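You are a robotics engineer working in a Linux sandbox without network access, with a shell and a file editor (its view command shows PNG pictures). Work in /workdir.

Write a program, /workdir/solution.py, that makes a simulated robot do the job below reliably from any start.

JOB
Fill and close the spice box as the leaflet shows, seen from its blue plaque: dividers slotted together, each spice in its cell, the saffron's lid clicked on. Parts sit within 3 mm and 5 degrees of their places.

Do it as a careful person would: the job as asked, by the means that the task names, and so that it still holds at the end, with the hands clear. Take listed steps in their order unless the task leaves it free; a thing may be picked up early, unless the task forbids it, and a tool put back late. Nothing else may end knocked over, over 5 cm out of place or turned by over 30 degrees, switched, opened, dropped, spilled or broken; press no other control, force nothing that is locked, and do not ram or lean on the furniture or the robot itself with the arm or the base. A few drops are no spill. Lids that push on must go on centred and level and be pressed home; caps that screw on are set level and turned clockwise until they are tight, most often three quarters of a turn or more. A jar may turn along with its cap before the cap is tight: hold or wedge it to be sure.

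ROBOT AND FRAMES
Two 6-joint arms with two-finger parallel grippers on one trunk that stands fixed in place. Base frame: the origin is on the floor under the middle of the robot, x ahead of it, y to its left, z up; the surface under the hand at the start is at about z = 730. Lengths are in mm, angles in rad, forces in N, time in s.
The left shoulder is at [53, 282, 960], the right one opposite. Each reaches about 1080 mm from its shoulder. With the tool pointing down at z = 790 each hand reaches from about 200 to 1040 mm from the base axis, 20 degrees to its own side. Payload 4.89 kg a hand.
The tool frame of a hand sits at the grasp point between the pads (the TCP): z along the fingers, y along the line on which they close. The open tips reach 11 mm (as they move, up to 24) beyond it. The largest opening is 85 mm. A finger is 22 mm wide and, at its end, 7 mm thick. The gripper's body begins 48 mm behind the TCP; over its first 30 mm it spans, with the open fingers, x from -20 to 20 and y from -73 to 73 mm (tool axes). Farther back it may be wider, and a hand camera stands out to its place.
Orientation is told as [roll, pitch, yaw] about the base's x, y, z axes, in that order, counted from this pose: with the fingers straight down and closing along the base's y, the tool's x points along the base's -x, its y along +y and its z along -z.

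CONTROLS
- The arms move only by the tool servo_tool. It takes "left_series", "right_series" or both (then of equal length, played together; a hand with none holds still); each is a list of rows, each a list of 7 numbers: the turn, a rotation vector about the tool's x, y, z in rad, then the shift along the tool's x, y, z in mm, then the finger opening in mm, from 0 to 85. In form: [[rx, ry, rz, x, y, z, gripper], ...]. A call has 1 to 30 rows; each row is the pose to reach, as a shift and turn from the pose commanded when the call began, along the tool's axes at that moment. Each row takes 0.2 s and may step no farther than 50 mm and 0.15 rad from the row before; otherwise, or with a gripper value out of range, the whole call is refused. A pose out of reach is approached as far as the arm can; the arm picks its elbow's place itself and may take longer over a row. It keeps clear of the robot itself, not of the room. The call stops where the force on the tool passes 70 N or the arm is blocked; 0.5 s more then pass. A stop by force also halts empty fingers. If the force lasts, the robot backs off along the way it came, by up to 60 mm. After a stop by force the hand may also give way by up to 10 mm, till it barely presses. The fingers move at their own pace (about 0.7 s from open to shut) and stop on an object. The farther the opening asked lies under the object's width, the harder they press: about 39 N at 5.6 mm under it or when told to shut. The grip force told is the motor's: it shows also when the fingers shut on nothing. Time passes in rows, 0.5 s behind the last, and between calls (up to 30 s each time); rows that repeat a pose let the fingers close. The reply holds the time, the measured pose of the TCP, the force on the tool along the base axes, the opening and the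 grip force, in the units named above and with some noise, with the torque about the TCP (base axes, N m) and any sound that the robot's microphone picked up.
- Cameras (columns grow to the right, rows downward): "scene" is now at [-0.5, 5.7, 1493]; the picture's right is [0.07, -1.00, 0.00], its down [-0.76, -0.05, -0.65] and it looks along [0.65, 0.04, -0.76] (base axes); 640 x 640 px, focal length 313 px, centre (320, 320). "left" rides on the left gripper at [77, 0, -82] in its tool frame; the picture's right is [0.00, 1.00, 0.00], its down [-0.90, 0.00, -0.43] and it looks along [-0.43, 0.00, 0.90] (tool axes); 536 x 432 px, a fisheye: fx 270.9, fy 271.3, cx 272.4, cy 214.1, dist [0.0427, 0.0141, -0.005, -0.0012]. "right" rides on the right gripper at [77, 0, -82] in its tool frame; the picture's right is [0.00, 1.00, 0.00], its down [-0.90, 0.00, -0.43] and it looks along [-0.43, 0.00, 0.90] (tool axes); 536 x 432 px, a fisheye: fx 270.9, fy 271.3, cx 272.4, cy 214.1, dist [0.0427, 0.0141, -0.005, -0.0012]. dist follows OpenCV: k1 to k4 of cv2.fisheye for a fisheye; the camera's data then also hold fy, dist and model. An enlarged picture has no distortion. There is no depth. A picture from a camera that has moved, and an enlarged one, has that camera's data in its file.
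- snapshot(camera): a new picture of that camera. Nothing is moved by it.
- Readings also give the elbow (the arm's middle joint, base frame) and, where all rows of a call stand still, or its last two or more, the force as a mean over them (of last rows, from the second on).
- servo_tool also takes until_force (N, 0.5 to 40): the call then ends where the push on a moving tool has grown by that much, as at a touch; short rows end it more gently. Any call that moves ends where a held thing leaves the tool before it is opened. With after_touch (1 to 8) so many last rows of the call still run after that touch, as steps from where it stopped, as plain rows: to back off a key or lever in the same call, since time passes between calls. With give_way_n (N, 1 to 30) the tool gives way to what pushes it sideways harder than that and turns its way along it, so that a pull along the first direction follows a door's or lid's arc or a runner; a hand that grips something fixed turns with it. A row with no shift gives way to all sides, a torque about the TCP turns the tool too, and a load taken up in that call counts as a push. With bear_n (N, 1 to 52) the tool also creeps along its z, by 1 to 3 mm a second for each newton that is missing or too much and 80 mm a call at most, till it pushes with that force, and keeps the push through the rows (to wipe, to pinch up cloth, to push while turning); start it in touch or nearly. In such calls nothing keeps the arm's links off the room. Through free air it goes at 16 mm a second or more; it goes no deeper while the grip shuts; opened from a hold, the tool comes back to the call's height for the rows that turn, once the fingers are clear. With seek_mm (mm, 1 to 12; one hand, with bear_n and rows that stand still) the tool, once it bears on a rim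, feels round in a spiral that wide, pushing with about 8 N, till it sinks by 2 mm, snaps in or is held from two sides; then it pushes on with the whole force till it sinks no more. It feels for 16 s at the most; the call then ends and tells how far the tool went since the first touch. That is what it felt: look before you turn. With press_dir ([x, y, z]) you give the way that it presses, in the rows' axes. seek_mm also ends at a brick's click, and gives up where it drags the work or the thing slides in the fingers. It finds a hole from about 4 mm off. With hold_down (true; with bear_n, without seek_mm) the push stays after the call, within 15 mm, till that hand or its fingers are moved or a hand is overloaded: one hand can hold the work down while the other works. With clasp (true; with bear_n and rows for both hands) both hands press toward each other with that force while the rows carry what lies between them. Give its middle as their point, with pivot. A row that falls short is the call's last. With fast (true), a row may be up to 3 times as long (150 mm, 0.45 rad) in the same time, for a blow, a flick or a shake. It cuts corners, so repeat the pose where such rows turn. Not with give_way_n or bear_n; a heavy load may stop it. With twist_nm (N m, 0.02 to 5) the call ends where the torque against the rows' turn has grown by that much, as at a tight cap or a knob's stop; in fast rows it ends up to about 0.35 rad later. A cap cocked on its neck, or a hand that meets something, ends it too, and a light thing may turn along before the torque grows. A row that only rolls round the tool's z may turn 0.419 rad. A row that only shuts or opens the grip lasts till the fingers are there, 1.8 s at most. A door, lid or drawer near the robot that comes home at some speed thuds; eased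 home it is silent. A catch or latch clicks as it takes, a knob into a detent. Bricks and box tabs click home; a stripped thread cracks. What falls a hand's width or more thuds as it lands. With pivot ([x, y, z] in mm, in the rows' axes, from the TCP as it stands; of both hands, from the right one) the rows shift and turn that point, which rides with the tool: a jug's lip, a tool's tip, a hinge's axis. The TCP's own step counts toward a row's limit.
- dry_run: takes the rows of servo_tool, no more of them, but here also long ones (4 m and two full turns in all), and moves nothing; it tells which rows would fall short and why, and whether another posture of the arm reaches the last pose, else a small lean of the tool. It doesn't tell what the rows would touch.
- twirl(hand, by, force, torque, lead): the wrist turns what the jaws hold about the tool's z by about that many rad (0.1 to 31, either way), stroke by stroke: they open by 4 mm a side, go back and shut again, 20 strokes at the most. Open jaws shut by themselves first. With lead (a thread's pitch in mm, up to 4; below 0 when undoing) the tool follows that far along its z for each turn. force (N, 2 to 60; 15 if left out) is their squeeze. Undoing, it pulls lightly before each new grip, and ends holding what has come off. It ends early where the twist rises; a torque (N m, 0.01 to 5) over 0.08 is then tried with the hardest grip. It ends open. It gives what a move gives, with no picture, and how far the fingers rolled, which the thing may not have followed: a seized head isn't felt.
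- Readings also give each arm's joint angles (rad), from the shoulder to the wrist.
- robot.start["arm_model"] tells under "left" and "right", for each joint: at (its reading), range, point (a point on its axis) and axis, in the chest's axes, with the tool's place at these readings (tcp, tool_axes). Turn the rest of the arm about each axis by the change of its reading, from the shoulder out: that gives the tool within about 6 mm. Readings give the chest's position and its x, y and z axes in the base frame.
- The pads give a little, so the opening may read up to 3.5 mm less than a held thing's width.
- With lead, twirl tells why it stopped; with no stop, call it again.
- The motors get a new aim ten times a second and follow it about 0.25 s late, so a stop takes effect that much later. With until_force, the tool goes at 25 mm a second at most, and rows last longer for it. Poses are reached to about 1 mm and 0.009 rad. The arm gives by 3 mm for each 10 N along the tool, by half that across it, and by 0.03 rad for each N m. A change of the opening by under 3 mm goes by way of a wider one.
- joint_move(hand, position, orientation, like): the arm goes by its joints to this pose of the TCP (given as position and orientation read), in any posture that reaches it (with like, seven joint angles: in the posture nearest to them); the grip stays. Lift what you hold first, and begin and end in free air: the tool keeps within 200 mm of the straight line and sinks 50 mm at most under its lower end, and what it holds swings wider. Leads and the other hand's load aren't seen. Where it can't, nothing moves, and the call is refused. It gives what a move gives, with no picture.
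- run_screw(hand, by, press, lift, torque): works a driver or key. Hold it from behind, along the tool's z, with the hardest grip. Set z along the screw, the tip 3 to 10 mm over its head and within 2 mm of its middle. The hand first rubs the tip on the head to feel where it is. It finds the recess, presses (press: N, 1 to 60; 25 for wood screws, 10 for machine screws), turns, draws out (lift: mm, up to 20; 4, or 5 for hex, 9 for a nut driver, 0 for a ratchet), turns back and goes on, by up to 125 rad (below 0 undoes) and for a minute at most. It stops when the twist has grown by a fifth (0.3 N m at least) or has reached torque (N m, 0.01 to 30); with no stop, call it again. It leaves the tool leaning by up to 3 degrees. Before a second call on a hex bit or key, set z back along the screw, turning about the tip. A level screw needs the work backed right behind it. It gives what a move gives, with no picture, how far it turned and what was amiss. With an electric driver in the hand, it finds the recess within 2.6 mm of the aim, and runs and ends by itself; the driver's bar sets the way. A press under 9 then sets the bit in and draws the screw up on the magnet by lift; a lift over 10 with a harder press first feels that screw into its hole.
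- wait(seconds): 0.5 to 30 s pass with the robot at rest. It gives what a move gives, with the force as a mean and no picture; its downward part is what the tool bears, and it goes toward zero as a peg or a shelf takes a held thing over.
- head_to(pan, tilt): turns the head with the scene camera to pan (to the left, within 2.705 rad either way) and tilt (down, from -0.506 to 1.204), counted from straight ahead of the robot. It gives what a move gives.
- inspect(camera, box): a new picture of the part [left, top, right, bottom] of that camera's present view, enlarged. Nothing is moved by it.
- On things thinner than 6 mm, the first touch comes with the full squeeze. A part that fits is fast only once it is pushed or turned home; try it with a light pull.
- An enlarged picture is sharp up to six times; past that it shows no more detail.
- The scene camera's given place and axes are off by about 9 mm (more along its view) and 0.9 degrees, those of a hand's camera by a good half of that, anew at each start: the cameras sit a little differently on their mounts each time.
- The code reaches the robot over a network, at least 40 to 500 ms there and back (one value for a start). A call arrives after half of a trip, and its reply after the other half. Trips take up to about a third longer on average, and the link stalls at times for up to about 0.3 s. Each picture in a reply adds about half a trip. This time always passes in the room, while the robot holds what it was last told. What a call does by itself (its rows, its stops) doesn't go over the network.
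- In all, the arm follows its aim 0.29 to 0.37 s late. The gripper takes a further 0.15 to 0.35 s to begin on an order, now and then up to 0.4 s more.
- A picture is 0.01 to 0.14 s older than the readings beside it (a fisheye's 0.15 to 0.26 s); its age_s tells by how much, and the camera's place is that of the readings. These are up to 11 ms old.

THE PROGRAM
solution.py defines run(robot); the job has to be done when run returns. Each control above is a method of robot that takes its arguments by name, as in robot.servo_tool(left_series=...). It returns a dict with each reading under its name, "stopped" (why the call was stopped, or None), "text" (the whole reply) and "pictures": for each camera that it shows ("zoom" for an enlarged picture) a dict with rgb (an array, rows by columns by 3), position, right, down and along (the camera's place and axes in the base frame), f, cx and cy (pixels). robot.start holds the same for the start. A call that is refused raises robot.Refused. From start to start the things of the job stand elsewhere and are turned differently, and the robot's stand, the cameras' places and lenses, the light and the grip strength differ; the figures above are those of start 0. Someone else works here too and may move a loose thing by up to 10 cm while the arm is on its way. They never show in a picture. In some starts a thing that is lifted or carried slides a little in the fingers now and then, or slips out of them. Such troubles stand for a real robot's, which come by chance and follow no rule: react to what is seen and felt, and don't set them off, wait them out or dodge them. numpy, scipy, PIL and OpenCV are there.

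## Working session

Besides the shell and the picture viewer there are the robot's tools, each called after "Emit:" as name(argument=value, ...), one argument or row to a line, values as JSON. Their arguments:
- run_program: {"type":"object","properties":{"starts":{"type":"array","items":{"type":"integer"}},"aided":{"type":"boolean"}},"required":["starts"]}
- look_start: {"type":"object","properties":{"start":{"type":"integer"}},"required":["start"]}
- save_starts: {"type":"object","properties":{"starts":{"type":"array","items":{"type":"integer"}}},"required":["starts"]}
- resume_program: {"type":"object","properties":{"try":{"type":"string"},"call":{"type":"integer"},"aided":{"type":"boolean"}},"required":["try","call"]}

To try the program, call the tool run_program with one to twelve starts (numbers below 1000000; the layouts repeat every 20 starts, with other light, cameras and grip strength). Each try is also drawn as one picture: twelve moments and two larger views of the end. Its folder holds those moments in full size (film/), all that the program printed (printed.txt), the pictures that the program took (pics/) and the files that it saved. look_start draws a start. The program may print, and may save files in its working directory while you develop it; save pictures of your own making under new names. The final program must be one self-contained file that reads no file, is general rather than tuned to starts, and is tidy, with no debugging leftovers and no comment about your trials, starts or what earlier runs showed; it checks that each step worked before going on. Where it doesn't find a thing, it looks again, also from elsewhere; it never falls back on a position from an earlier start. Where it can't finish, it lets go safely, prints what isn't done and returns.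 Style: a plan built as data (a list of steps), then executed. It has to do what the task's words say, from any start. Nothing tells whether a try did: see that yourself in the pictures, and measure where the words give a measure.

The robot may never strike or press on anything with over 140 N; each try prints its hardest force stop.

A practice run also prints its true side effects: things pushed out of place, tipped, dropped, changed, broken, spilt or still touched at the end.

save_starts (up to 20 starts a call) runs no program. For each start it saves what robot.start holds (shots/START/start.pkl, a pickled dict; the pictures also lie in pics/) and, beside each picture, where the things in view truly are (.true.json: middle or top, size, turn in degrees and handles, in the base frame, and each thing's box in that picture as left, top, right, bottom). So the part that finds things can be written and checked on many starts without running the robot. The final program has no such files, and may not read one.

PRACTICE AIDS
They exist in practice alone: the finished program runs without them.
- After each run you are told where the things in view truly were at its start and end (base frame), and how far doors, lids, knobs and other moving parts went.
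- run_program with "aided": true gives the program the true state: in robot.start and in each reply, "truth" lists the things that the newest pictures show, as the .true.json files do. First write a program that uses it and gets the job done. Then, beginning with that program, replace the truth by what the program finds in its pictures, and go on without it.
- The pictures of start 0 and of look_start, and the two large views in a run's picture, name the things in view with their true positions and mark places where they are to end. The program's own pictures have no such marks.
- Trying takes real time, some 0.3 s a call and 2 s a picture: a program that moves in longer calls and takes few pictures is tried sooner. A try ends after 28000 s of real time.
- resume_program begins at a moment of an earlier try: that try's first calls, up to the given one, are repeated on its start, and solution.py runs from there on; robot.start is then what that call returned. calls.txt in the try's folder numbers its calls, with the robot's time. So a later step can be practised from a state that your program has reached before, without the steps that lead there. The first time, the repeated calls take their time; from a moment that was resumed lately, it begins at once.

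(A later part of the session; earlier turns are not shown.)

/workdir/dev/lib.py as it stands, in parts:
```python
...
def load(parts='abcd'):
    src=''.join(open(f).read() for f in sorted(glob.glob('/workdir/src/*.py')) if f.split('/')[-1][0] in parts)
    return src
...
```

```bash
cd /workdir && cat src/b_view.py src/c_find.py
```

```text
# ---------------------------------------------------------------- pictures

class View:
    """A hand camera's picture with the poses of the tool and of the camera."""

    def __init__(self, picture, opening, mount):
        self.picture, self.opening = picture, opening
        self.rgb = picture["rgb"].astype(np.float32)
        given = np.stack([picture["right"], picture["down"], picture["along"]], 1)
        self.given_axes = Rotation.from_matrix(given).as_matrix()
        self.tool_axes = self.given_axes @ CAMERA_AXES.T
        self.set_mount(mount)
        pixels = self.rgb[::4, ::4].reshape(-1, 3)
        light = pixels.min(1)
        self.white = np.median(pixels[light >= np.percentile(light, 75)], 0) + 1.0

    def set_mount(self, mount):
        """mount: the camera's shift and turn on the hand, then the table's offset in height."""
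        given_at = np.asarray(self.picture["position"], float) - mount[6] * UP
        self.tool_at = given_at - self.tool_axes @ CAMERA_AT
        self.at = given_at + self.given_axes @ mount[:3]
        self.axes = self.given_axes @ turn(mount[3:6])

    def project(self, points):
        lens = self.picture
        ray = (points - self.at) @ self.axes
        if "dist" in lens:
            side = np.maximum(np.hypot(ray[..., 0], ray[..., 1]), 1e-9)
            angle = np.minimum(np.arctan2(side, ray[..., 2]), 1.5)
            scale = angle * np.polyval([*lens["dist"][::-1], 1.0], angle ** 2) / side
        else:
            scale = 1.0 / np.maximum(ray[..., 2], 1e-3)
        focal = np.array([lens["f"], lens.get("fy", lens["f"])])
        return ray[..., :2] * scale[..., None] * focal + [lens["cx"], lens["cy"]]

    def rays(self, pixels):
        """The directions of pixels of an enlarged picture."""
        lens = self.picture
        return unit(np.insert((pixels - [lens["cx"], lens["cy"]]) / lens["f"], 2, 1.0, -1) @ self.axes.T)

    def sees(self, points, margin=2.0):
        """Which points lie in the picture and are not behind the gripper."""
        pixel = self.project(points)
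        rows, columns = self.rgb.shape[:2]
        seen = ((pixel > 3) & (pixel < [columns - 4, rows - 4])).all(-1)
        if "dist" in self.picture:
            seen &= np.linalg.norm(pixel - [columns / 2, rows / 2], axis=-1) < 285
        eye = (self.at - self.tool_at) @ self.tool_axes
        ray = (points - self.at) @ self.tool_axes
        for x in (13.0, 0.0, -13.0):
            share = (x - eye[0]) / np.minimum(ray[..., 0], -1e-6)
            side = np.abs(eye[1] + share * ray[..., 1]) - self.opening / 2
            depth = eye[2] + share * ray[..., 2]
            back = fingertip(self.opening) - depth
            finger = (back > -margin) & (side > -margin) & ((side < 9 + margin + 0.6 * back) | (back > 30))
            seen &= ~((share < 1) & (finger | (depth < -40)))
        return seen

    def colours(self, points):
        pixel = self.project(points).astype(np.float32).reshape(-1, points.shape[-2], 2)
        found = cv2.remap(self.rgb, pixel[..., 0], pixel[..., 1], cv2.INTER_LINEAR,
                          borderMode=cv2.BORDER_REPLICATE)
        return found.reshape(points.shape) / self.white


class Grid:
    """A level patch of points, onto which pictures are laid as seen from straight above."""

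    def __init__(self, middle, half, z, step):
        half = np.broadcast_to(half, 2)
        xs, ys = (middle[k] + np.arange(-half[k], half[k] + step / 2, step) for k in (0, 1))
        self.points = np.stack([*np.meshgrid(xs, ys, indexing="ij"),
                                np.full((len(xs), len(ys)), z)], -1)
        self.step = step

    def blend(self, views, feature, margin=6.0):
        """The weighted mean of a feature over the views, and the sum of the weights."""
        total, weights = 0.0, 0.0
        for view in views:
            steep = -unit(self.points - view.at)[..., 2]
            weight = (view.sees(self.points, margin) * steep ** 6).astype(np.float32)
            value = feature(view.colours(self.points))
            total = total + value * (weight if value.ndim == 2 else weight[..., None])
            weights = weights + weight
        safe = np.maximum(weights, 1e-6)
        return total / (safe if total.ndim == 2 else safe[..., None]), weights

    def kernel(self, reach, angle=0.0):
        """Coordinates along and across a heading, over a square that reaches so far."""
        steps = int(reach / self.step)
        x, y = np.mgrid[-steps:steps + 1, -steps:steps + 1] * self.step
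        return x * np.cos(angle) + y * np.sin(angle), y * np.cos(angle) - x * np.sin(angle)

    def peaks(self, score, spacing, least, most):
        size = int(spacing / self.step) | 1
        found = np.argwhere((score == maximum_filter(score, size)) & (score > least))
        return sorted(map(tuple, found), key=lambda cell: -score[cell])[:most]


def average(image, mask):
    """The mean of an image under a mask laid on each of its cells."""
    kernel = mask.astype(np.float32) / np.abs(mask).sum()
    return cv2.filter2D(image.astype(np.float32), -1, kernel, borderType=cv2.BORDER_CONSTANT)


def brightness(colour):
    return colour.mean(-1)


def any_change(colour):
    """A feature of three parts, whose change counts whichever way it goes."""
    return np.sqrt(colour)


def warmth(colour):
    return (colour[..., 0] - colour[..., 2]) / (colour[..., 0] + colour[..., 2] + 0.1)


def shade(colour):
    """Red against green, green against blue and brightness, each as a logarithm."""
    logs = np.log(colour + 0.05)
    return np.stack([logs[..., 0] - logs[..., 1], logs[..., 1] - logs[..., 2],
                     np.log(brightness(colour) + 0.05)], -1)


def red_wood(colour):
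    red, yellow, light = np.moveaxis(shade(colour), -1, 0)
    return ramp(red, 0.06, 0.16) * ramp(red - yellow, -0.04, 0.04) * ramp(light, -0.1, -0.3)


def off_wood(colour):
    """Rises from wood to the table, whether that is lit or in shadow."""
    return np.clip(colour[..., 2], 0.3, 0.6) - np.clip(warmth(colour), 0.04, 0.2)


def blueness(colour):
    return ramp((colour[..., 2] - colour[..., 0]) / (colour[..., 2] + colour[..., 0] + 0.1), 0.12, 0.28)


def find_edges(view, points, along, outward, reach, feature, blur=0.7):
    """Seek the steepest rise of a feature across an outline, within reach (mm) of each point.

    Gives the pixels found, the outline's normals in the picture and the heights of the rises.
    """
    pixel = view.project(points)
    tangent = unit(view.project(points + along) - pixel)
    normal = tangent[:, ::-1] * [-1, 1]
    per_mm = ((view.project(points + outward) - pixel) * normal).sum(1)
    normal *= np.sign(per_mm)[:, None]
    scale = np.median(view.picture["f"] / np.linalg.norm(points - view.at, axis=1))
    reach = max(reach * scale, 1.5)
    offsets = np.arange(-reach - 4 * blur, reach + 4 * blur, 0.25)
    spots = (pixel[:, None, None] + offsets[:, None, None] * normal[:, None, None]
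             + np.array([-1.0, 0.0, 1.0])[:, None] * tangent[:, None, None])
    colour = np.stack([map_coordinates(view.rgb[..., k], [spots[..., 1], spots[..., 0]], order=1,
                                       mode="nearest") for k in range(3)], -1).mean(2) / view.white
    slope = gaussian_filter1d(feature(colour), 4 * blur, axis=1, order=1, mode="nearest") * 10 * blur
    if slope.ndim == 3:
        slope = np.linalg.norm(slope, axis=-1)
    best = np.where(np.abs(offsets) <= reach, slope, -np.inf).argmax(1)
    before, peak, after = (slope[np.arange(len(best)), best + k] for k in (-1, 0, 1))
    true_peak = (peak >= before) & (peak >= after)
    shift = offsets[best] + 0.125 * (before - after) / np.minimum(before - 2 * peak + after, -1e-9) * true_peak
    return pixel + shift[:, None] * normal, normal, peak * true_peak


def fit_outline(views, outline, start, passes, prior=None):
    """Fit the parameters of a model to edges in the pictures.

    outline(view, parameters) gives points, their tangents and their outward normals (zero where a
    point is of no use); passes lists (reach, feature, least rise).  Gives the parameters and, for
    each view, which points were in sight and which of them lie on an edge.
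    """
    values = np.array(start, float)
    for reach, feature, least in passes:
        found = []
        for view in views:
            points, along, outward = outline(view, values)
            pixel, normal, rise = find_edges(view, points, along, outward, reach, feature)
            seen = view.sees(points) & outward.any(1)
            found.append((pixel, normal, seen, seen & (rise > least)))

        def misses(trial):
            return [((view.project(outline(view, trial)[0]) - pixel) * normal).sum(1)
                    for view, (pixel, normal, _, _) in zip(views, found)]

        def residuals(trial):
            used = [miss[edge] for miss, (_, _, _, edge) in zip(misses(trial), found)]
            return np.concatenate(used + [0.01 * (trial - start), prior(trial) if prior else []])

        values = least_squares(residuals, values, loss="cauchy", f_scale=0.4 * max(reach, 1.0),
                               x_scale="jac", max_nfev=25).x
    return values, [(seen, edge & (np.abs(miss) < 0.9))
                    for miss, (_, _, seen, edge) in zip(misses(values), found)]


# ---------------------------------------------------------------- finding the parts

# edges: the radii that show from close by; depth: how far down the fingers take it
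Disc = namedtuple("Disc", "shade radius edges high wide depth")
DISCS = {name: Disc(seen, CUP_RIM, (23.05, 24.75), CUP_HIGH, CUP_WIDE, 13.0) for name, seen in {
    "turmeric": (0.25, 1.22, -0.27), "chilli": (0.94, 0.13, -0.70), "cumin": (0.25, 0.35, -0.81),
    "cardamom": (-0.25, 0.59, -0.60), "saffron": (0.69, 0.71, -0.41), "salt": (0.0, 0.0, 0.14),
    "nigella": (0.01, -0.03, -1.12), "rose": (0.61, -0.28, -0.26), "sumac": (0.43, -0.33, -0.88)}.items()}
DISCS["cap"] = Disc((0.61, 0.77, -0.40), CAP_RADIUS, (CAP_RADIUS,), CAP_HIGH, 2 * CAP_RADIUS, 9.0)
BOX_PROFILE = ((BOX_HALF, 0.3), (BOX_HALF, BOX_WALL - TABLE), (LIP_HALF, BOX_TOP - TABLE))
LID_PROFILE = ((LID_HALF, 0.3), (LID_HALF, LID_HIGH))
DIVIDER_PASSES = ((1.8, any_change, 0.02), (0.8, any_change, 0.02))
WOOD_PASSES = ((7.0, off_wood, 0.08), (3.0, off_wood, 0.08), (1.2, brightness, 0.06), (0.8, brightness, 0.06))


def square_outline(view, foot, axes, profile, gap=0.0):
    """The silhouette of a square, stepped part; gap leaves out the middle of the side at -x.

    A side seen at a grazing angle mirrors the table, so that its outline is of no use.
    """
    eye = (view.at - foot) @ axes
    spread = np.linspace(-88, 88, 36)
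    points, along, outward = [], [], []
    for side in range(4):
        normal, tangent = heading(side * np.pi / 2), heading((side + 1) * np.pi / 2)
        half, height = max(profile, key=lambda step: (step[0] - eye @ normal) / (eye[2] - step[1]))
        steps = spread[np.abs(spread) > gap] if side == 2 else spread
        points.append(half * normal + height * UP + steps[:, None] * tangent)
        along.append(np.tile(tangent, (len(steps), 1)))
        grazing = 0.0 < (eye @ normal - half) / eye[2] < 0.4
        outward.append(np.tile(normal * (not grazing), (len(steps), 1)))
    points, along, outward = (np.concatenate(part) @ axes.T for part in (points, along, outward))
    return foot + points, along, outward


def box_outline(view, box):
    return square_outline(view, at_height(box, TABLE), turn(box[2] * UP), BOX_PROFILE, PLAQUE_HALF + 8)


def support(marks):
    """The share of an outline's visible points that lie on an edge."""
    return sum(edge.sum() for _, edge in marks) / max(sum(seen.sum() for seen, _ in marks), 1)


def fit_box(view, guess):
    """The box near a guess, as x, y and yaw; None unless enough of it shows, lengthwise and across."""
    place, marks = max((fit_outline([view], box_outline, guess, passes)
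                        for passes in (WOOD_PASSES, ((3.0, brightness, 0.06),) + WOOD_PASSES[2:])),
                       key=lambda fit: support(fit[1]))
    facing = box_outline(view, place)[2][marks[0][1]] @ heading(place[2])
    sides = min((np.abs(facing) > 0.5).sum(), (np.abs(facing) < 0.5).sum())
    dbg('   square', place, support(marks), sides)
    return place if support(marks) > 0.5 and sides >= 12 else None


def fit_lid(views, top, axes):
    """The lid, which may lean, near a guess: the middle of its top and its axes; or None."""
    def placed(change):
        return top + change[:3], turn(change[3:]) @ axes

    def outline(view, change):
        middle, turned = placed(change)
        return square_outline(view, middle - LID_HIGH * turned[:, 2], turned, LID_PROFILE)

    change, marks = fit_outline(views, outline, np.zeros(6), ((12.0, off_wood, 0.08),) + WOOD_PASSES,
                                lambda change: change * [0.05, 0.05, 0.05, 10, 10, 2])
    dbg('   lid', change, support(marks))
    return placed(change) if support(marks) > 0.6 else None


def find_square(views, middle, half, glass=None):
    """Roughly where a wooden frame is, as x, y and yaw (of any of its sides); else None.

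    glass tells the lid, through which the table shows, from the empty box.
    """
    grid = Grid(middle, np.add(half, 140), BOX_WALL, 3.0)
    wood, weight = grid.blend(views, red_wood)
    seen = weight > 0.003
    best, best_yaw = np.full(wood.shape, -1.0), np.zeros(wood.shape)
    for yaw in np.radians(np.arange(0, 90, 3)):
        ring = np.maximum(*np.abs(grid.kernel(160, yaw)))
        rim, around, inside = (
            average(wood * seen, mask) / np.maximum(average(seen, mask), 0.55)
            for mask in ((ring > 86) & (ring < 99), (ring > 104) & (ring < 116), (ring > 30) & (ring < 70)))
        score = rim - 0.7 * around
        if glass is not None:
            score -= ramp(inside, 0.1, 0.4) if glass else ramp(inside, 0.25, 0.05)
        best_yaw[score > best] = yaw
        best = np.maximum(best, score)
    within = (np.abs(grid.points[..., :2] - middle[:2]) <= half).all(-1)
    for cell in grid.peaks(best * within, 100, 0.45, 1):
        dbg('   find_square', glass, grid.points[cell], best[cell])
        return np.array([*grid.points[cell][:2], best_yaw[cell]])
    return None


def face_plaque(views, box):
    """The box with its yaw set to the gaze of someone in front of the plaque; None if unclear."""
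    blue = []
    for quarter in range(4):
        ahead, left = heading(box[2] + quarter * np.pi / 2), heading(box[2] + (quarter + 1) * np.pi / 2)
        depth, side = np.meshgrid(np.arange(88.0, 112.0), np.arange(-20.0, 21.0, 4), indexing="ij")
        points = at_height(box, BOX_WALL) - depth[..., None] * ahead + side[..., None] * left
        blue.append(sum((blueness(view.colours(points)) * view.sees(points)).mean(1).sum() for view in views))
    second, first = np.argsort(blue)[-2:]
    if blue[first] < 1.5 or blue[second] > 0.4 * blue[first]:
        return None
    return np.array([box[0], box[1], wrap(box[2] + first * np.pi / 2)])


def pale_wood(colour):
    red, yellow, light = np.moveaxis(shade(colour), -1, 0)
    return ramp(yellow, 0.08, 0.2) * ramp(red - yellow, 0.1, 0.0) * ramp(light, -0.85, -0.45)


def darkness(colour):
    return ramp(brightness(colour), 0.62, 0.3)


def find_rack(views, middle, half):
    """Roughly where the full rack is: x, y and the heading from its dark to its pale dividers."""
    grid = Grid(middle, np.add(half, 120), RACK_TOP, 2.0)
    pale, dark, filled = (grid.blend(views, feature)[0] for feature in (
        pale_wood, darkness, lambda colour: np.maximum(darkness(colour), ramp(warmth(colour), 0.05, 0.12))))
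    best, best_yaw = np.full(pale.shape, -1.0), np.zeros(pale.shape)
    for yaw in np.radians(np.arange(0, 180, 3)):
        across, along = grid.kernel(130, yaw)
        bar = np.abs(along) < DIVIDER_HALF
        ends = (np.abs(np.abs(along) - DIVIDER_HALF - 14) < 6) & (np.abs(across) < 50)
        clutter = average(filled, ends)
        for way in (1, -1):
            def near(slots, way=way, across=across, bar=bar):
                return bar & (np.min([np.abs(way * across - RACK_PITCH * k) for k in slots], 0) < 3.5)
            ridges = average(pale, near((0.5, 1.5)) * 3.0 - near((0.0, 1.0, 2.0)) * 2.0) * 2
            score = np.minimum(ridges, 0.5) + 0.5 * average(dark, near((-0.5, -1.5))) - 0.5 * clutter
            best_yaw[score > best] = yaw + (way < 0) * np.pi
            best = np.maximum(best, score)
    for cell in grid.peaks(best, 100, 0.3, 1):
        return np.array([*grid.points[cell][:2], wrap(best_yaw[cell])])
    return None


def roundness(views, grid, radius):
    """For each cell, how well the pictures show a circle of this radius around it (up to 1)."""
    x, y = grid.kernel(radius + 4)
    ring = np.exp(-0.5 * ((np.hypot(x, y) - radius) / grid.step) ** 2)
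    angle = 2 * np.arctan2(y, x)
    total, weights = 0.0, 1e-3
    for view in views:
        seen = view.sees(grid.points, 4.0)
        image = cv2.GaussianBlur(np.sqrt(view.colours(grid.points)).astype(np.float32), (0, 0), 0.7)
        down, right = (np.gradient(image, grid.step, axis=k) for k in (0, 1))
        xx, yy, xy = (cv2.GaussianBlur((a * b).sum(-1), (0, 0), 0.8)
                      for a, b in ((down, down), (right, right), (down, right)))
        energy = (xx + yy + 0.0004 / grid.step) / np.maximum(seen, 1e-6)
        score = (average((xx - yy) / energy, ring * np.cos(angle))
                 + average(2 * xy / energy, ring * np.sin(angle))) * 2 / np.pi
        weight = (average(seen, ring) > 0.97) * unit(grid.points - view.at)[..., 2] ** 4
        total, weights = total + score * weight, weights + weight
    return total / weights


def disc_shade(views, place):
    """The shade of the disc at a place, from the view that looks most steeply on it."""
    points = Grid(place, 11, place[2], 2.0).points
    clear = [view for view in views if view.sees(points).all()]
    if not clear:
        return np.full(3, 9.0)
    view = min(clear, key=lambda view: unit(place - view.at)[2])
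    return shade(np.median(view.colours(points).reshape(-1, 3), 0))


def has_shade(seen, disc):
    """Whether a shade is that of a disc, and no other spice's is clearly nearer."""
    def gap(other):
        return np.linalg.norm(np.subtract(seen, other.shade) * [1.0, 1.0, 0.45])

    return gap(disc) < min(0.3, min(map(gap, DISCS.values())) + 0.12)


def round_places(views, middle, half, z, radius):
    """Where circles show at one height: a list of (roundness, place, shade), the roundest first."""
    grid = Grid(middle, np.add(half, radius + 6), z, 1.25)
    score = roundness(views, grid, radius)
    return [(score[cell], grid.points[cell], disc_shade(views, grid.points[cell]))
            for cell in grid.peaks(score, 60, 0.3, 40)]


def circle_outline(_, circle):
    angles = np.linspace(0, 2 * np.pi, 72, endpoint=False)
    outward = np.stack([np.cos(angles), np.sin(angles), 0 * angles], 1)
    return circle[:3] + circle[3] * outward, np.cross(UP, outward), outward


def fit_disc(views, place, disc):
    """The middle of a disc's upper face, or None; its height is measured if there are several views."""
    ring = circle_outline(None, np.append(place, disc.radius))[0]
    clear = sorted((view for view in views if view.sees(ring).mean() > 0.8),
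                   key=lambda view: unit(place - view.at)[2])[:3]
    if len(clear) < min(len(views), 2):
        return None
    stiff = 0.05 if len(views) > 1 else 30.0
    circle, marks = fit_outline(clear, circle_outline, [*place, disc.radius],
                                ((3.0, any_change, 0.03), (1.2, any_change, 0.03)),
                                lambda circle: [stiff * (circle[2] - place[2])])
    shares = sorted(support([mark]) for mark in marks)
    dbg('   disc', circle, shares)
    return circle[:3] if abs(circle[3] - disc.radius) < 1.7 and min(shares[-2:]) > (0.55 if len(views) > 1 else 0.4) else None


def find_disc(views, circles, disc):
    """The first of the round places that proves to be this disc; else None."""
    for _, place, seen in circles:
        top = fit_disc(views, place, disc) if has_shade(seen, disc) else None
        if top is not None and abs(top[2] - place[2]) < 7:
            return at_height(top, TABLE + disc.high) if abs(top[2] - TABLE - disc.high) < 5 else top
    return None


def centre_disc(view, guess, disc, reach):
    """The middle of a disc's top to a fraction of a mm, from an enlarged view; None if not within reach."""
    grid = Grid(guess, disc.radius + reach + 4, guess[2], 0.3)
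    score = np.mean([roundness([view], grid, radius) for radius in disc.edges], 0)
    score[np.linalg.norm(grid.points - guess, axis=-1) > reach] = 0.0
    dbg('   centre', guess, grid.points.reshape(-1, 3)[score.argmax()] - guess, score.max())
    return grid.points.reshape(-1, 3)[score.argmax()] if score.max() > 0.4 else None


def divider_outline(top, axes, thick=DIVIDER_THICK):
    """The edges of a divider's upper face, which runs along the x of its axes."""
    steps = np.concatenate([np.linspace(-87, -35, 14), np.linspace(-24, 24, 12), np.linspace(35, 87, 14)])
    x, y = np.eye(3)[:2]
    points, along, outward = [], [], []
    for way in (1, -1):
        points += [step * x + way * thick / 2 * y for step in steps]
        along += [x] * len(steps)
        outward += [way * y] * len(steps)
    for way in (1, -1):
        points += [way * DIVIDER_HALF * x + step * y for step in np.linspace(-1.2, 1.2, 5)]
        along += [y] * 5
        outward += [way * x] * 5
    return top + np.array(points) @ axes.T, np.array(along) @ axes.T, np.array(outward) @ axes.T


def find_divider(view, guess, is_pale, reach=11.0):
    """A standing divider's top near a guess, both as x, y, z and yaw, from a view along it; or None."""
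    def edges(middle, yaw, steps, offsets, axis):
        points = middle + steps[:, None, None] * heading(yaw) + offsets[:, None] * heading(yaw + np.pi / 2)
        slope = gaussian_filter1d(any_change(view.colours(points)), 2.0, axis=axis, order=1)
        return ramp(np.linalg.norm(slope, axis=-1) * view.sees(points), 0.002, 0.012)

    offsets, width = np.arange(-reach - 4, reach + 4.1, 0.25), int(4 * DIVIDER_THICK)
    lines = []
    for yaw in guess[3] + np.radians(np.arange(-6, 6.1, 0.4)):
        rise = edges(guess[:3], yaw, np.arange(-84.0, 85.0, 2.0), offsets, 1).mean(0)
        pair = np.sqrt(rise[:-width] * rise[width:])
        lines.append((pair.max(), yaw, offsets[pair.argmax()] + DIVIDER_THICK / 2))
    score, yaw, aside = max(lines)
    middle = guess[:3] + aside * heading(yaw + np.pi / 2)
    steps = np.arange(-135.0, 135.1, 0.25)
    sides = edges(middle, yaw, steps, np.arange(-5, 5.1, 0.25), 1)
    sides = np.minimum(sides[:, 7:14].max(1), sides[:, 27:34].max(1))
    ends = maximum_filter(edges(middle, yaw, steps, np.linspace(-1.5, 1.5, 5), 0).mean(1), 9)
    beyond = np.abs(steps) - DIVIDER_HALF
    fits = sum(np.convolve(evidence, mask / mask.sum(), "same") * weight for evidence, mask, weight in (
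        (sides, beyond < 0, 2.0), (sides, np.abs(beyond + 6) < 5, 1.0), (sides, np.abs(beyond - 6) < 5, -1.0),
        (ends, np.abs(beyond) < 0.2, 1.0)))
    middle = middle + steps[fits.argmax()] * heading(yaw)
    place, marks = fit_outline([view], lambda _, top: divider_outline(top[:3], turn(top[3] * UP), top[4]),
                               [*middle, yaw, DIVIDER_THICK], DIVIDER_PASSES)
    light = shade(np.median(view.colours(divider_outline(place[:3], turn(place[3] * UP), 0.0)[0]), 0))[2]
    dbg('   divider fit', place, score, fits.max(), support(marks), light)
    clear = score > 0.5 and fits.max() > 2.4 and support(marks) > 0.5
    return place[:4] if clear and (light > -0.57) == is_pale else None
```

```bash
cd /workdir && cat dev/build.py dev/harness.py dev/x_drop2.py dev/x_dry.py; cut -c1-700 runs/020_start23/printed.txt | head -30
```

```text
import sys,glob,re
src=''.join(open(f).read() for f in sorted(glob.glob('/workdir/src/*.py')))
if len(sys.argv)>1 and sys.argv[1]=='final':
    src=''.join(l for l in src.splitlines(True) if not l.lstrip().startswith('dbg('))
else:
    src+=open('/workdir/dev/harness.py').read()
    for f in sys.argv[1:]: src+=open(f).read()
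compile(src,'solution.py','exec')
open('/workdir/solution.py','w').write(src)


# ---- dev harness
import pickle as _pickle
np.set_printoptions(suppress=True, linewidth=250, precision=2)
_LOG = []


def _fmt(x):
    if isinstance(x, np.ndarray) and x.ndim == 1 and x.dtype.kind == 'f':
        return '[' + ' '.join(f'{v:.4f}' if abs(v) < 0.1 else f'{v:.3f}' if abs(v) < 4 else f'{v:.2f}' for v in x) + ']'
    if isinstance(x, (float, np.floating)):
        return f'{x:.2f}'
    if isinstance(x, (tuple, list)):
        return '(' + ', '.join(_fmt(v) for v in x) + ')'
    return str(x)


_OUT = []


def dbg(*a):
    line = ' '.join([f'#{len(_LOG) - 1}', *[_fmt(x) for x in a]])
    _OUT.append(line)
    if globals().get('_ECHO'):
        print(line)


def sound(reply):
    known = ('clock', 'left', 'right', 'chest', 'head pan', 'stopped')
    return [l for l in reply['text'].split('\n') if l.strip() and not l.startswith(known)] or ''


def _strip(r):
    r = dict(r)
    r['pictures'] = {k: {a: b for a, b in p.items() if a != 'rgb'} for k, p in r.get('pictures', {}).items()}
    return r


class _Rec:
    def __init__(self, robot):
        self._r = robot
        self.start = robot.start
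        self.Refused = robot.Refused
        _LOG.append(('start', {}, _strip(robot.start)))

    def __getattr__(self, name):
        def call(**kw):
            try:
                r = getattr(self._r, name)(**kw)
            except self.Refused as e:
                _LOG.append((name, kw, str(e)))
                raise
            _LOG.append((name, kw, _strip(r)))
            return r
        return call


_run = run


def run(robot):
    try:
        _run(_Rec(robot))
    except Exception as e:
        import traceback
        _OUT.append('CRASH ' + traceback.format_exc())
        print('CRASH', repr(e))
    finally:
        import time
        _OUT.append(f'CPU {time.process_time():.0f}')
        if type(robot).__name__ != 'Replay':
            _pickle.dump(_LOG, open('log.pkl', 'wb'))
            open('dbg.txt', 'w').write('\n'.join(_OUT) + '\n')


# ---- experiment: lose each divider once on its way
_hover = hover


def hover(job, goal, z):
    hand = job.busy
    if job.attempt or 'divider' not in job.taken[0]:
        return _hover(job, goal, z)
    rng = np.random.default_rng(int(abs(job.box[0] * 1000)) % 100000)
    share = [rng.uniform(0.0, 0.15), rng.uniform(0.2, 0.6), rng.uniform(0.6, 0.9), rng.uniform(0.85, 1.05)][[0, 0, 0, 1, 2, 3][int(rng.integers(0, 6))]]
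    goal = pose(at_height(job.box, z), *goal()[3:])
    start = hand.aim
    n = int(max(np.linalg.norm(goal[:3] - start[:3]) / 25, abs(goal[3] - start[3]) / 0.13)) + 2
    path = [start + s * (goal - start) for s in np.linspace(0, 1, n)[1:]][:27]
    path += [path[-1]] * 3
    axes = tool_axes(*start[3:])
    k = int(share * n) - 2
    path = path[:max(k, 0) + 6]
    rows = [[*turn_vector(axes.T @ tool_axes(*p[3:])), *(p[:3] - start[:3]) @ axes, 0.0 if i < k else 12.0] for i, p in enumerate(path)]
    hand.held_width = 0.0
    hand.note(hand.robot.servo_tool(left_series=np.array(rows).tolist()))
    hand.ordered, hand.grip = hand.reading.copy(), 12.0
    dbg('DROP', job.taken[0], share)
    raise Trouble('lost')


PLAN[:] = PLAN[:8]
ATTEMPTS = 4


def experiment(job):
    hand = job.use(job.left)
    hand.move(pose((500, 250, 900), 0.5))
    def dry(*poses):
        axes = tool_axes(*hand.ordered[3:])
        rows = [[*turn_vector(axes.T @ tool_axes(*p[3:])), *(p[:3] - hand.ordered[:3]) @ axes, hand.grip] for p in poses]
        r = hand.robot.dry_run(left_series=np.array(rows).tolist())
        print({k: v for k, v in r.items() if k != 'pictures'})
    dry(pose((600, 200, 860), 1.2), pose((600, 200, 760), 1.2))
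    dry(pose((375, 255, 866), 1.2, 0, -0.5), pose((430, 231, 768), 1.2, 0, -0.5))
    dry(pose((250, 394, 881), -1.08))
    dry(pose((1100, 394, 881), -1.08))
    dry(pose((500, 200, 840), -2.79, 0, 0.785))


PLAN[:] = [Step('experiment', experiment)]
{'stopped': None, 'text': 'every row is in reach', 'every row is in reach': '', 'truth': [{'name': 'spice box', 'centre': [574.0, -26.0, 748.0], 'size': [199.0, 200.0, 37.0], 'yaw': -92.0, 'tilt': 0, 'foot_top_z': [730.0, 767.0]}, {'name': 'dark divider', 'centre': [442.0, 245.0, 750.0], 'size': [179.0, 5.0, 30.0], 'yaw': -111.0, 'tilt': 0, 'foot_top_z': [735.0, 765.0]}, {'name': 'dark divider', 'centre': [470.0, 234.0, 750.0], 'size': [179.0, 5.0, 30.0], 'yaw': -111.0, 'tilt': 0, 'foot_top_z': [735.0, 765.0]}, {'name': 'pale divider', 'centre': [498.0, 223.0, 750.0], 'size': [179.0, 5.0, 30.0], 'yaw': -111.0, 'tilt': 0, 'foot_top_z': [735.0, 765.0]}, {'name': 'pale divider', 'centre': [526.
{'stopped': None, 'text': "left hand would fall short: row 1, 2 (row 1: the arm would meet the robot's body; short by 8.0 mm and 0.052 rad; another posture of the arm reaches the last pose)", 'left hand would fall short': "row 1, 2 (row 1: the arm would meet the robot's body; short by 8.0 mm and 0.052 rad; another posture of the arm reaches the last pose)", 'truth': [{'name': 'spice box', 'centre': [574.0, -26.0, 748.0], 'size': [199.0, 200.0, 37.0], 'yaw': -92.0, 'tilt': 0, 'foot_top_z': [730.0, 767.0]}, {'name': 'dark divider', 'centre': [442.0, 245.0, 750.0], 'size': [179.0, 5.0, 30.0], 'yaw': -111.0, 'tilt': 0, 'foot_top_z': [735.0, 765.0]}, {'name': 'dark divider', 'centre': [470.0, 234
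{'stopped': None, 'text': "left hand would fall short: row 1 (row 1: the arm would meet the robot's body; short by 19.0 mm and 0.105 rad; no clear posture reaches the last pose from here; it does with the tool turned by [0.07, 0.244, 0.0] rad about the base axes)", 'left hand would fall short': "row 1 (row 1: the arm would meet the robot's body; short by 19.0 mm and 0.105 rad; no clear posture reaches the last pose from here; it does with the tool turned by [0.07, 0.244, 0.0] rad about the base axes)", 'truth': [{'name': 'spice box', 'centre': [574.0, -26.0, 748.0], 'size': [199.0, 200.0, 37.0], 'yaw': -92.0, 'tilt': 0, 'foot_top_z': [730.0, 767.0]}, {'name': 'dark divider', 'centre': [442.0
{'stopped': None, 'text': 'left hand would fall short: row 1 (row 1: joint 3 at its end (1 is at the shoulder); short by 136.0 mm and 0.349 rad; no clear posture reaches the last pose from here)', 'left hand would fall short': 'row 1 (row 1: joint 3 at its end (1 is at the shoulder); short by 136.0 mm and 0.349 rad; no clear posture reaches the last pose from here)', 'truth': [{'name': 'spice box', 'centre': [574.0, -26.0, 748.0], 'size': [199.0, 200.0, 37.0], 'yaw': -92.0, 'tilt': 0, 'foot_top_z': [730.0, 767.0]}, {'name': 'dark divider', 'centre': [442.0, 245.0, 750.0], 'size': [179.0, 5.0, 30.0], 'yaw': -111.0, 'tilt': 0, 'foot_top_z': [735.0, 765.0]}, {'name': 'dark divider', 'centre': [
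{'stopped': None, 'text': 'left hand would fall short: row 1 (row 1: joint 6 at its end (1 is at the shoulder); short by 6.0 mm and 0.209 rad; another posture of the arm reaches the last pose)', 'left hand would fall short': 'row 1 (row 1: joint 6 at its end (1 is at the shoulder); short by 6.0 mm and 0.209 rad; another posture of the arm reaches the last pose)', 'truth': [{'name': 'spice box', 'centre': [574.0, -26.0, 748.0], 'size': [199.0, 200.0, 37.0], 'yaw': -92.0, 'tilt': 0, 'foot_top_z': [730.0, 767.0]}, {'name': 'dark divider', 'centre': [442.0, 245.0, 750.0], 'size': [179.0, 5.0, 30.0], 'yaw': -111.0, 'tilt': 0, 'foot_top_z': [735.0, 765.0]}, {'name': 'dark divider', 'centre': [470.
The box is filled and closed.
```

```bash
cd /workdir && python3 - <<'E'
import json,glob
for s in range(20):
    seen={}
    for f in glob.glob(f'shots/{s}/**/*.true.json',recursive=True):
        d=json.load(open(f))
        d=d if isinstance(d,list) else d.get('things',d)
        for t in d:
            seen.setdefault(t['name'],t)
    b=seen.get('spice box')
    print(s,b['centre'],b['yaw']+90,[ (k,v['centre'][:2],v['size']) for k,v in seen.items() if 'leaf' in k or 'lid' in k][:3])
import pickle
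st=pickle.load(open('shots/0/start.pkl','rb'))
print(st['arm_model']['left']['range'])
E
```

```text
0 [619.0, 70.0, 748.0] 0.0 [('spice box lid', [810.0, 358.0], [199.0, 199.0, 62.0]), ('saffron cup lid', [718.0, -289.0], [54.0, 54.0, 12.0])]
1 [658.0, 77.0, 748.0] 4.0 [('spice box lid', [864.0, 354.0], [199.0, 199.0, 62.0]), ('saffron cup lid', [825.0, 69.0], [54.0, 54.0, 12.0])]
2 [509.0, 26.0, 748.0] -29.0 [('spice box lid', [887.0, 358.0], [199.0, 199.0, 62.0]), ('saffron cup lid', [835.0, 132.0], [54.0, 54.0, 12.0])]
3 [574.0, -27.0, 748.0] -2.0 [('spice box lid', [728.0, 217.0], [199.0, 199.0, 62.0]), ('saffron cup lid', [725.0, 30.0], [54.0, 54.0, 12.0])]
4 [574.0, 117.0, 748.0] -1.0 [('spice box lid', [821.0, 360.0], [199.0, 199.0, 62.0]), ('saffron cup lid', [728.0, 48.0], [54.0, 54.0, 12.0])]
5 [590.0, 115.0, 748.0] -4.0 [('spice box lid', [946.0, 397.0], [199.0, 199.0, 62.0]), ('saffron cup lid', [754.0, 145.0], [54.0, 54.0, 12.0])]
6 [431.0, 189.0, 748.0] 93.0 [('spice box lid', [822.0, 437.0], [199.0, 199.0, 62.0]), ('saffron cup lid', [740.0, 35.0], [54.0, 54.0, 12.0])]
7 [666.0, 37.0, 748.0] 1.0 [('spice box lid', [882.0, 284.0], [199.0, 199.0, 62.0]), ('saffron cup lid', [826.0, 57.0], [54.0, 54.0, 12.0])]
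8 [719.0, 120.0, 748.0] 0.0 [('spice box lid', [870.0, 363.0], [199.0, 199.0, 62.0]), ('saffron cup lid', [871.0, 30.0], [54.0, 54.0, 12.0])]
9 [589.0, 59.0, 748.0] 96.0 [('spice box lid', [822.0, 336.0], [199.0, 199.0, 62.0]), ('saffron cup lid', [758.0, 177.0], [54.0, 54.0, 12.0])]
10 [518.0, 79.0, 748.0] 38.0 [('spice box lid', [850.0, 335.0], [199.0, 199.0, 62.0]), ('saffron cup lid', [717.0, 24.0], [54.0, 54.0, 12.0])]
11 [608.0, 84.0, 748.0] -12.0 [('spice box lid', [776.0, 350.0], [199.0, 199.0, 62.0]), ('saffron cup lid', [576.0, -129.0], [54.0, 54.0, 12.0])]
12 [710.0, 137.0, 748.0] -11.0 [('spice box lid', [800.0, 404.0], [199.0, 199.0, 62.0]), ('saffron cup lid', [799.0, -53.0], [54.0, 54.0, 12.0])]
13 [733.0, 181.0, 748.0] -7.0 [('spice box lid', [909.0, 424.0], [199.0, 199.0, 62.0]), ('saffron cup lid', [841.0, -11.0], [54.0, 54.0, 12.0])]
14 [657.0, -8.0, 748.0] 3.0 [('spice box lid', [840.0, 226.0], [199.0, 199.0, 62.0]), ('saffron cup lid', [812.0, -43.0], [54.0, 54.0, 12.0])]
15 [556.0, 87.0, 748.0] 188.0 [('spice box lid', [837.0, 327.0], [199.0, 199.0, 62.0]), ('saffron cup lid', [825.0, 115.0], [54.0, 54.0, 12.0])]
16 [719.0, 70.0, 748.0] 0.0 [('spice box lid', [908.0, 336.0], [199.0, 199.0, 62.0]), ('saffron cup lid', [811.0, -114.0], [54.0, 54.0, 12.0])]
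17 [670.0, 197.0, 748.0] 1.0 [('spice box lid', [811.0, 428.0], [199.0, 199.0, 62.0]), ('saffron cup lid', [838.0, 174.0], [54.0, 54.0, 12.0])]
18 [654.0, 127.0, 748.0] 82.0 [('spice box lid', [769.0, 403.0], [199.0, 199.0, 62.0]), ('saffron cup lid', [687.0, -136.0], [54.0, 54.0, 12.0])]
19 [720.0, 52.0, 748.0] 1.0 [('spice box lid', [930.0, 336.0], [199.0, 199.0, 62.0]), ('saffron cup lid', [874.0, -6.0], [54.0, 54.0, 12.0])]
[[-2.96706, 2.96706], [-1.65806, 1.95477], [0.0, 0.0], [0.03491, 2.86234], [-1.15192, 4.76475], [-2.96706, 2.96706], [-3.05433, 3.05433]]
```

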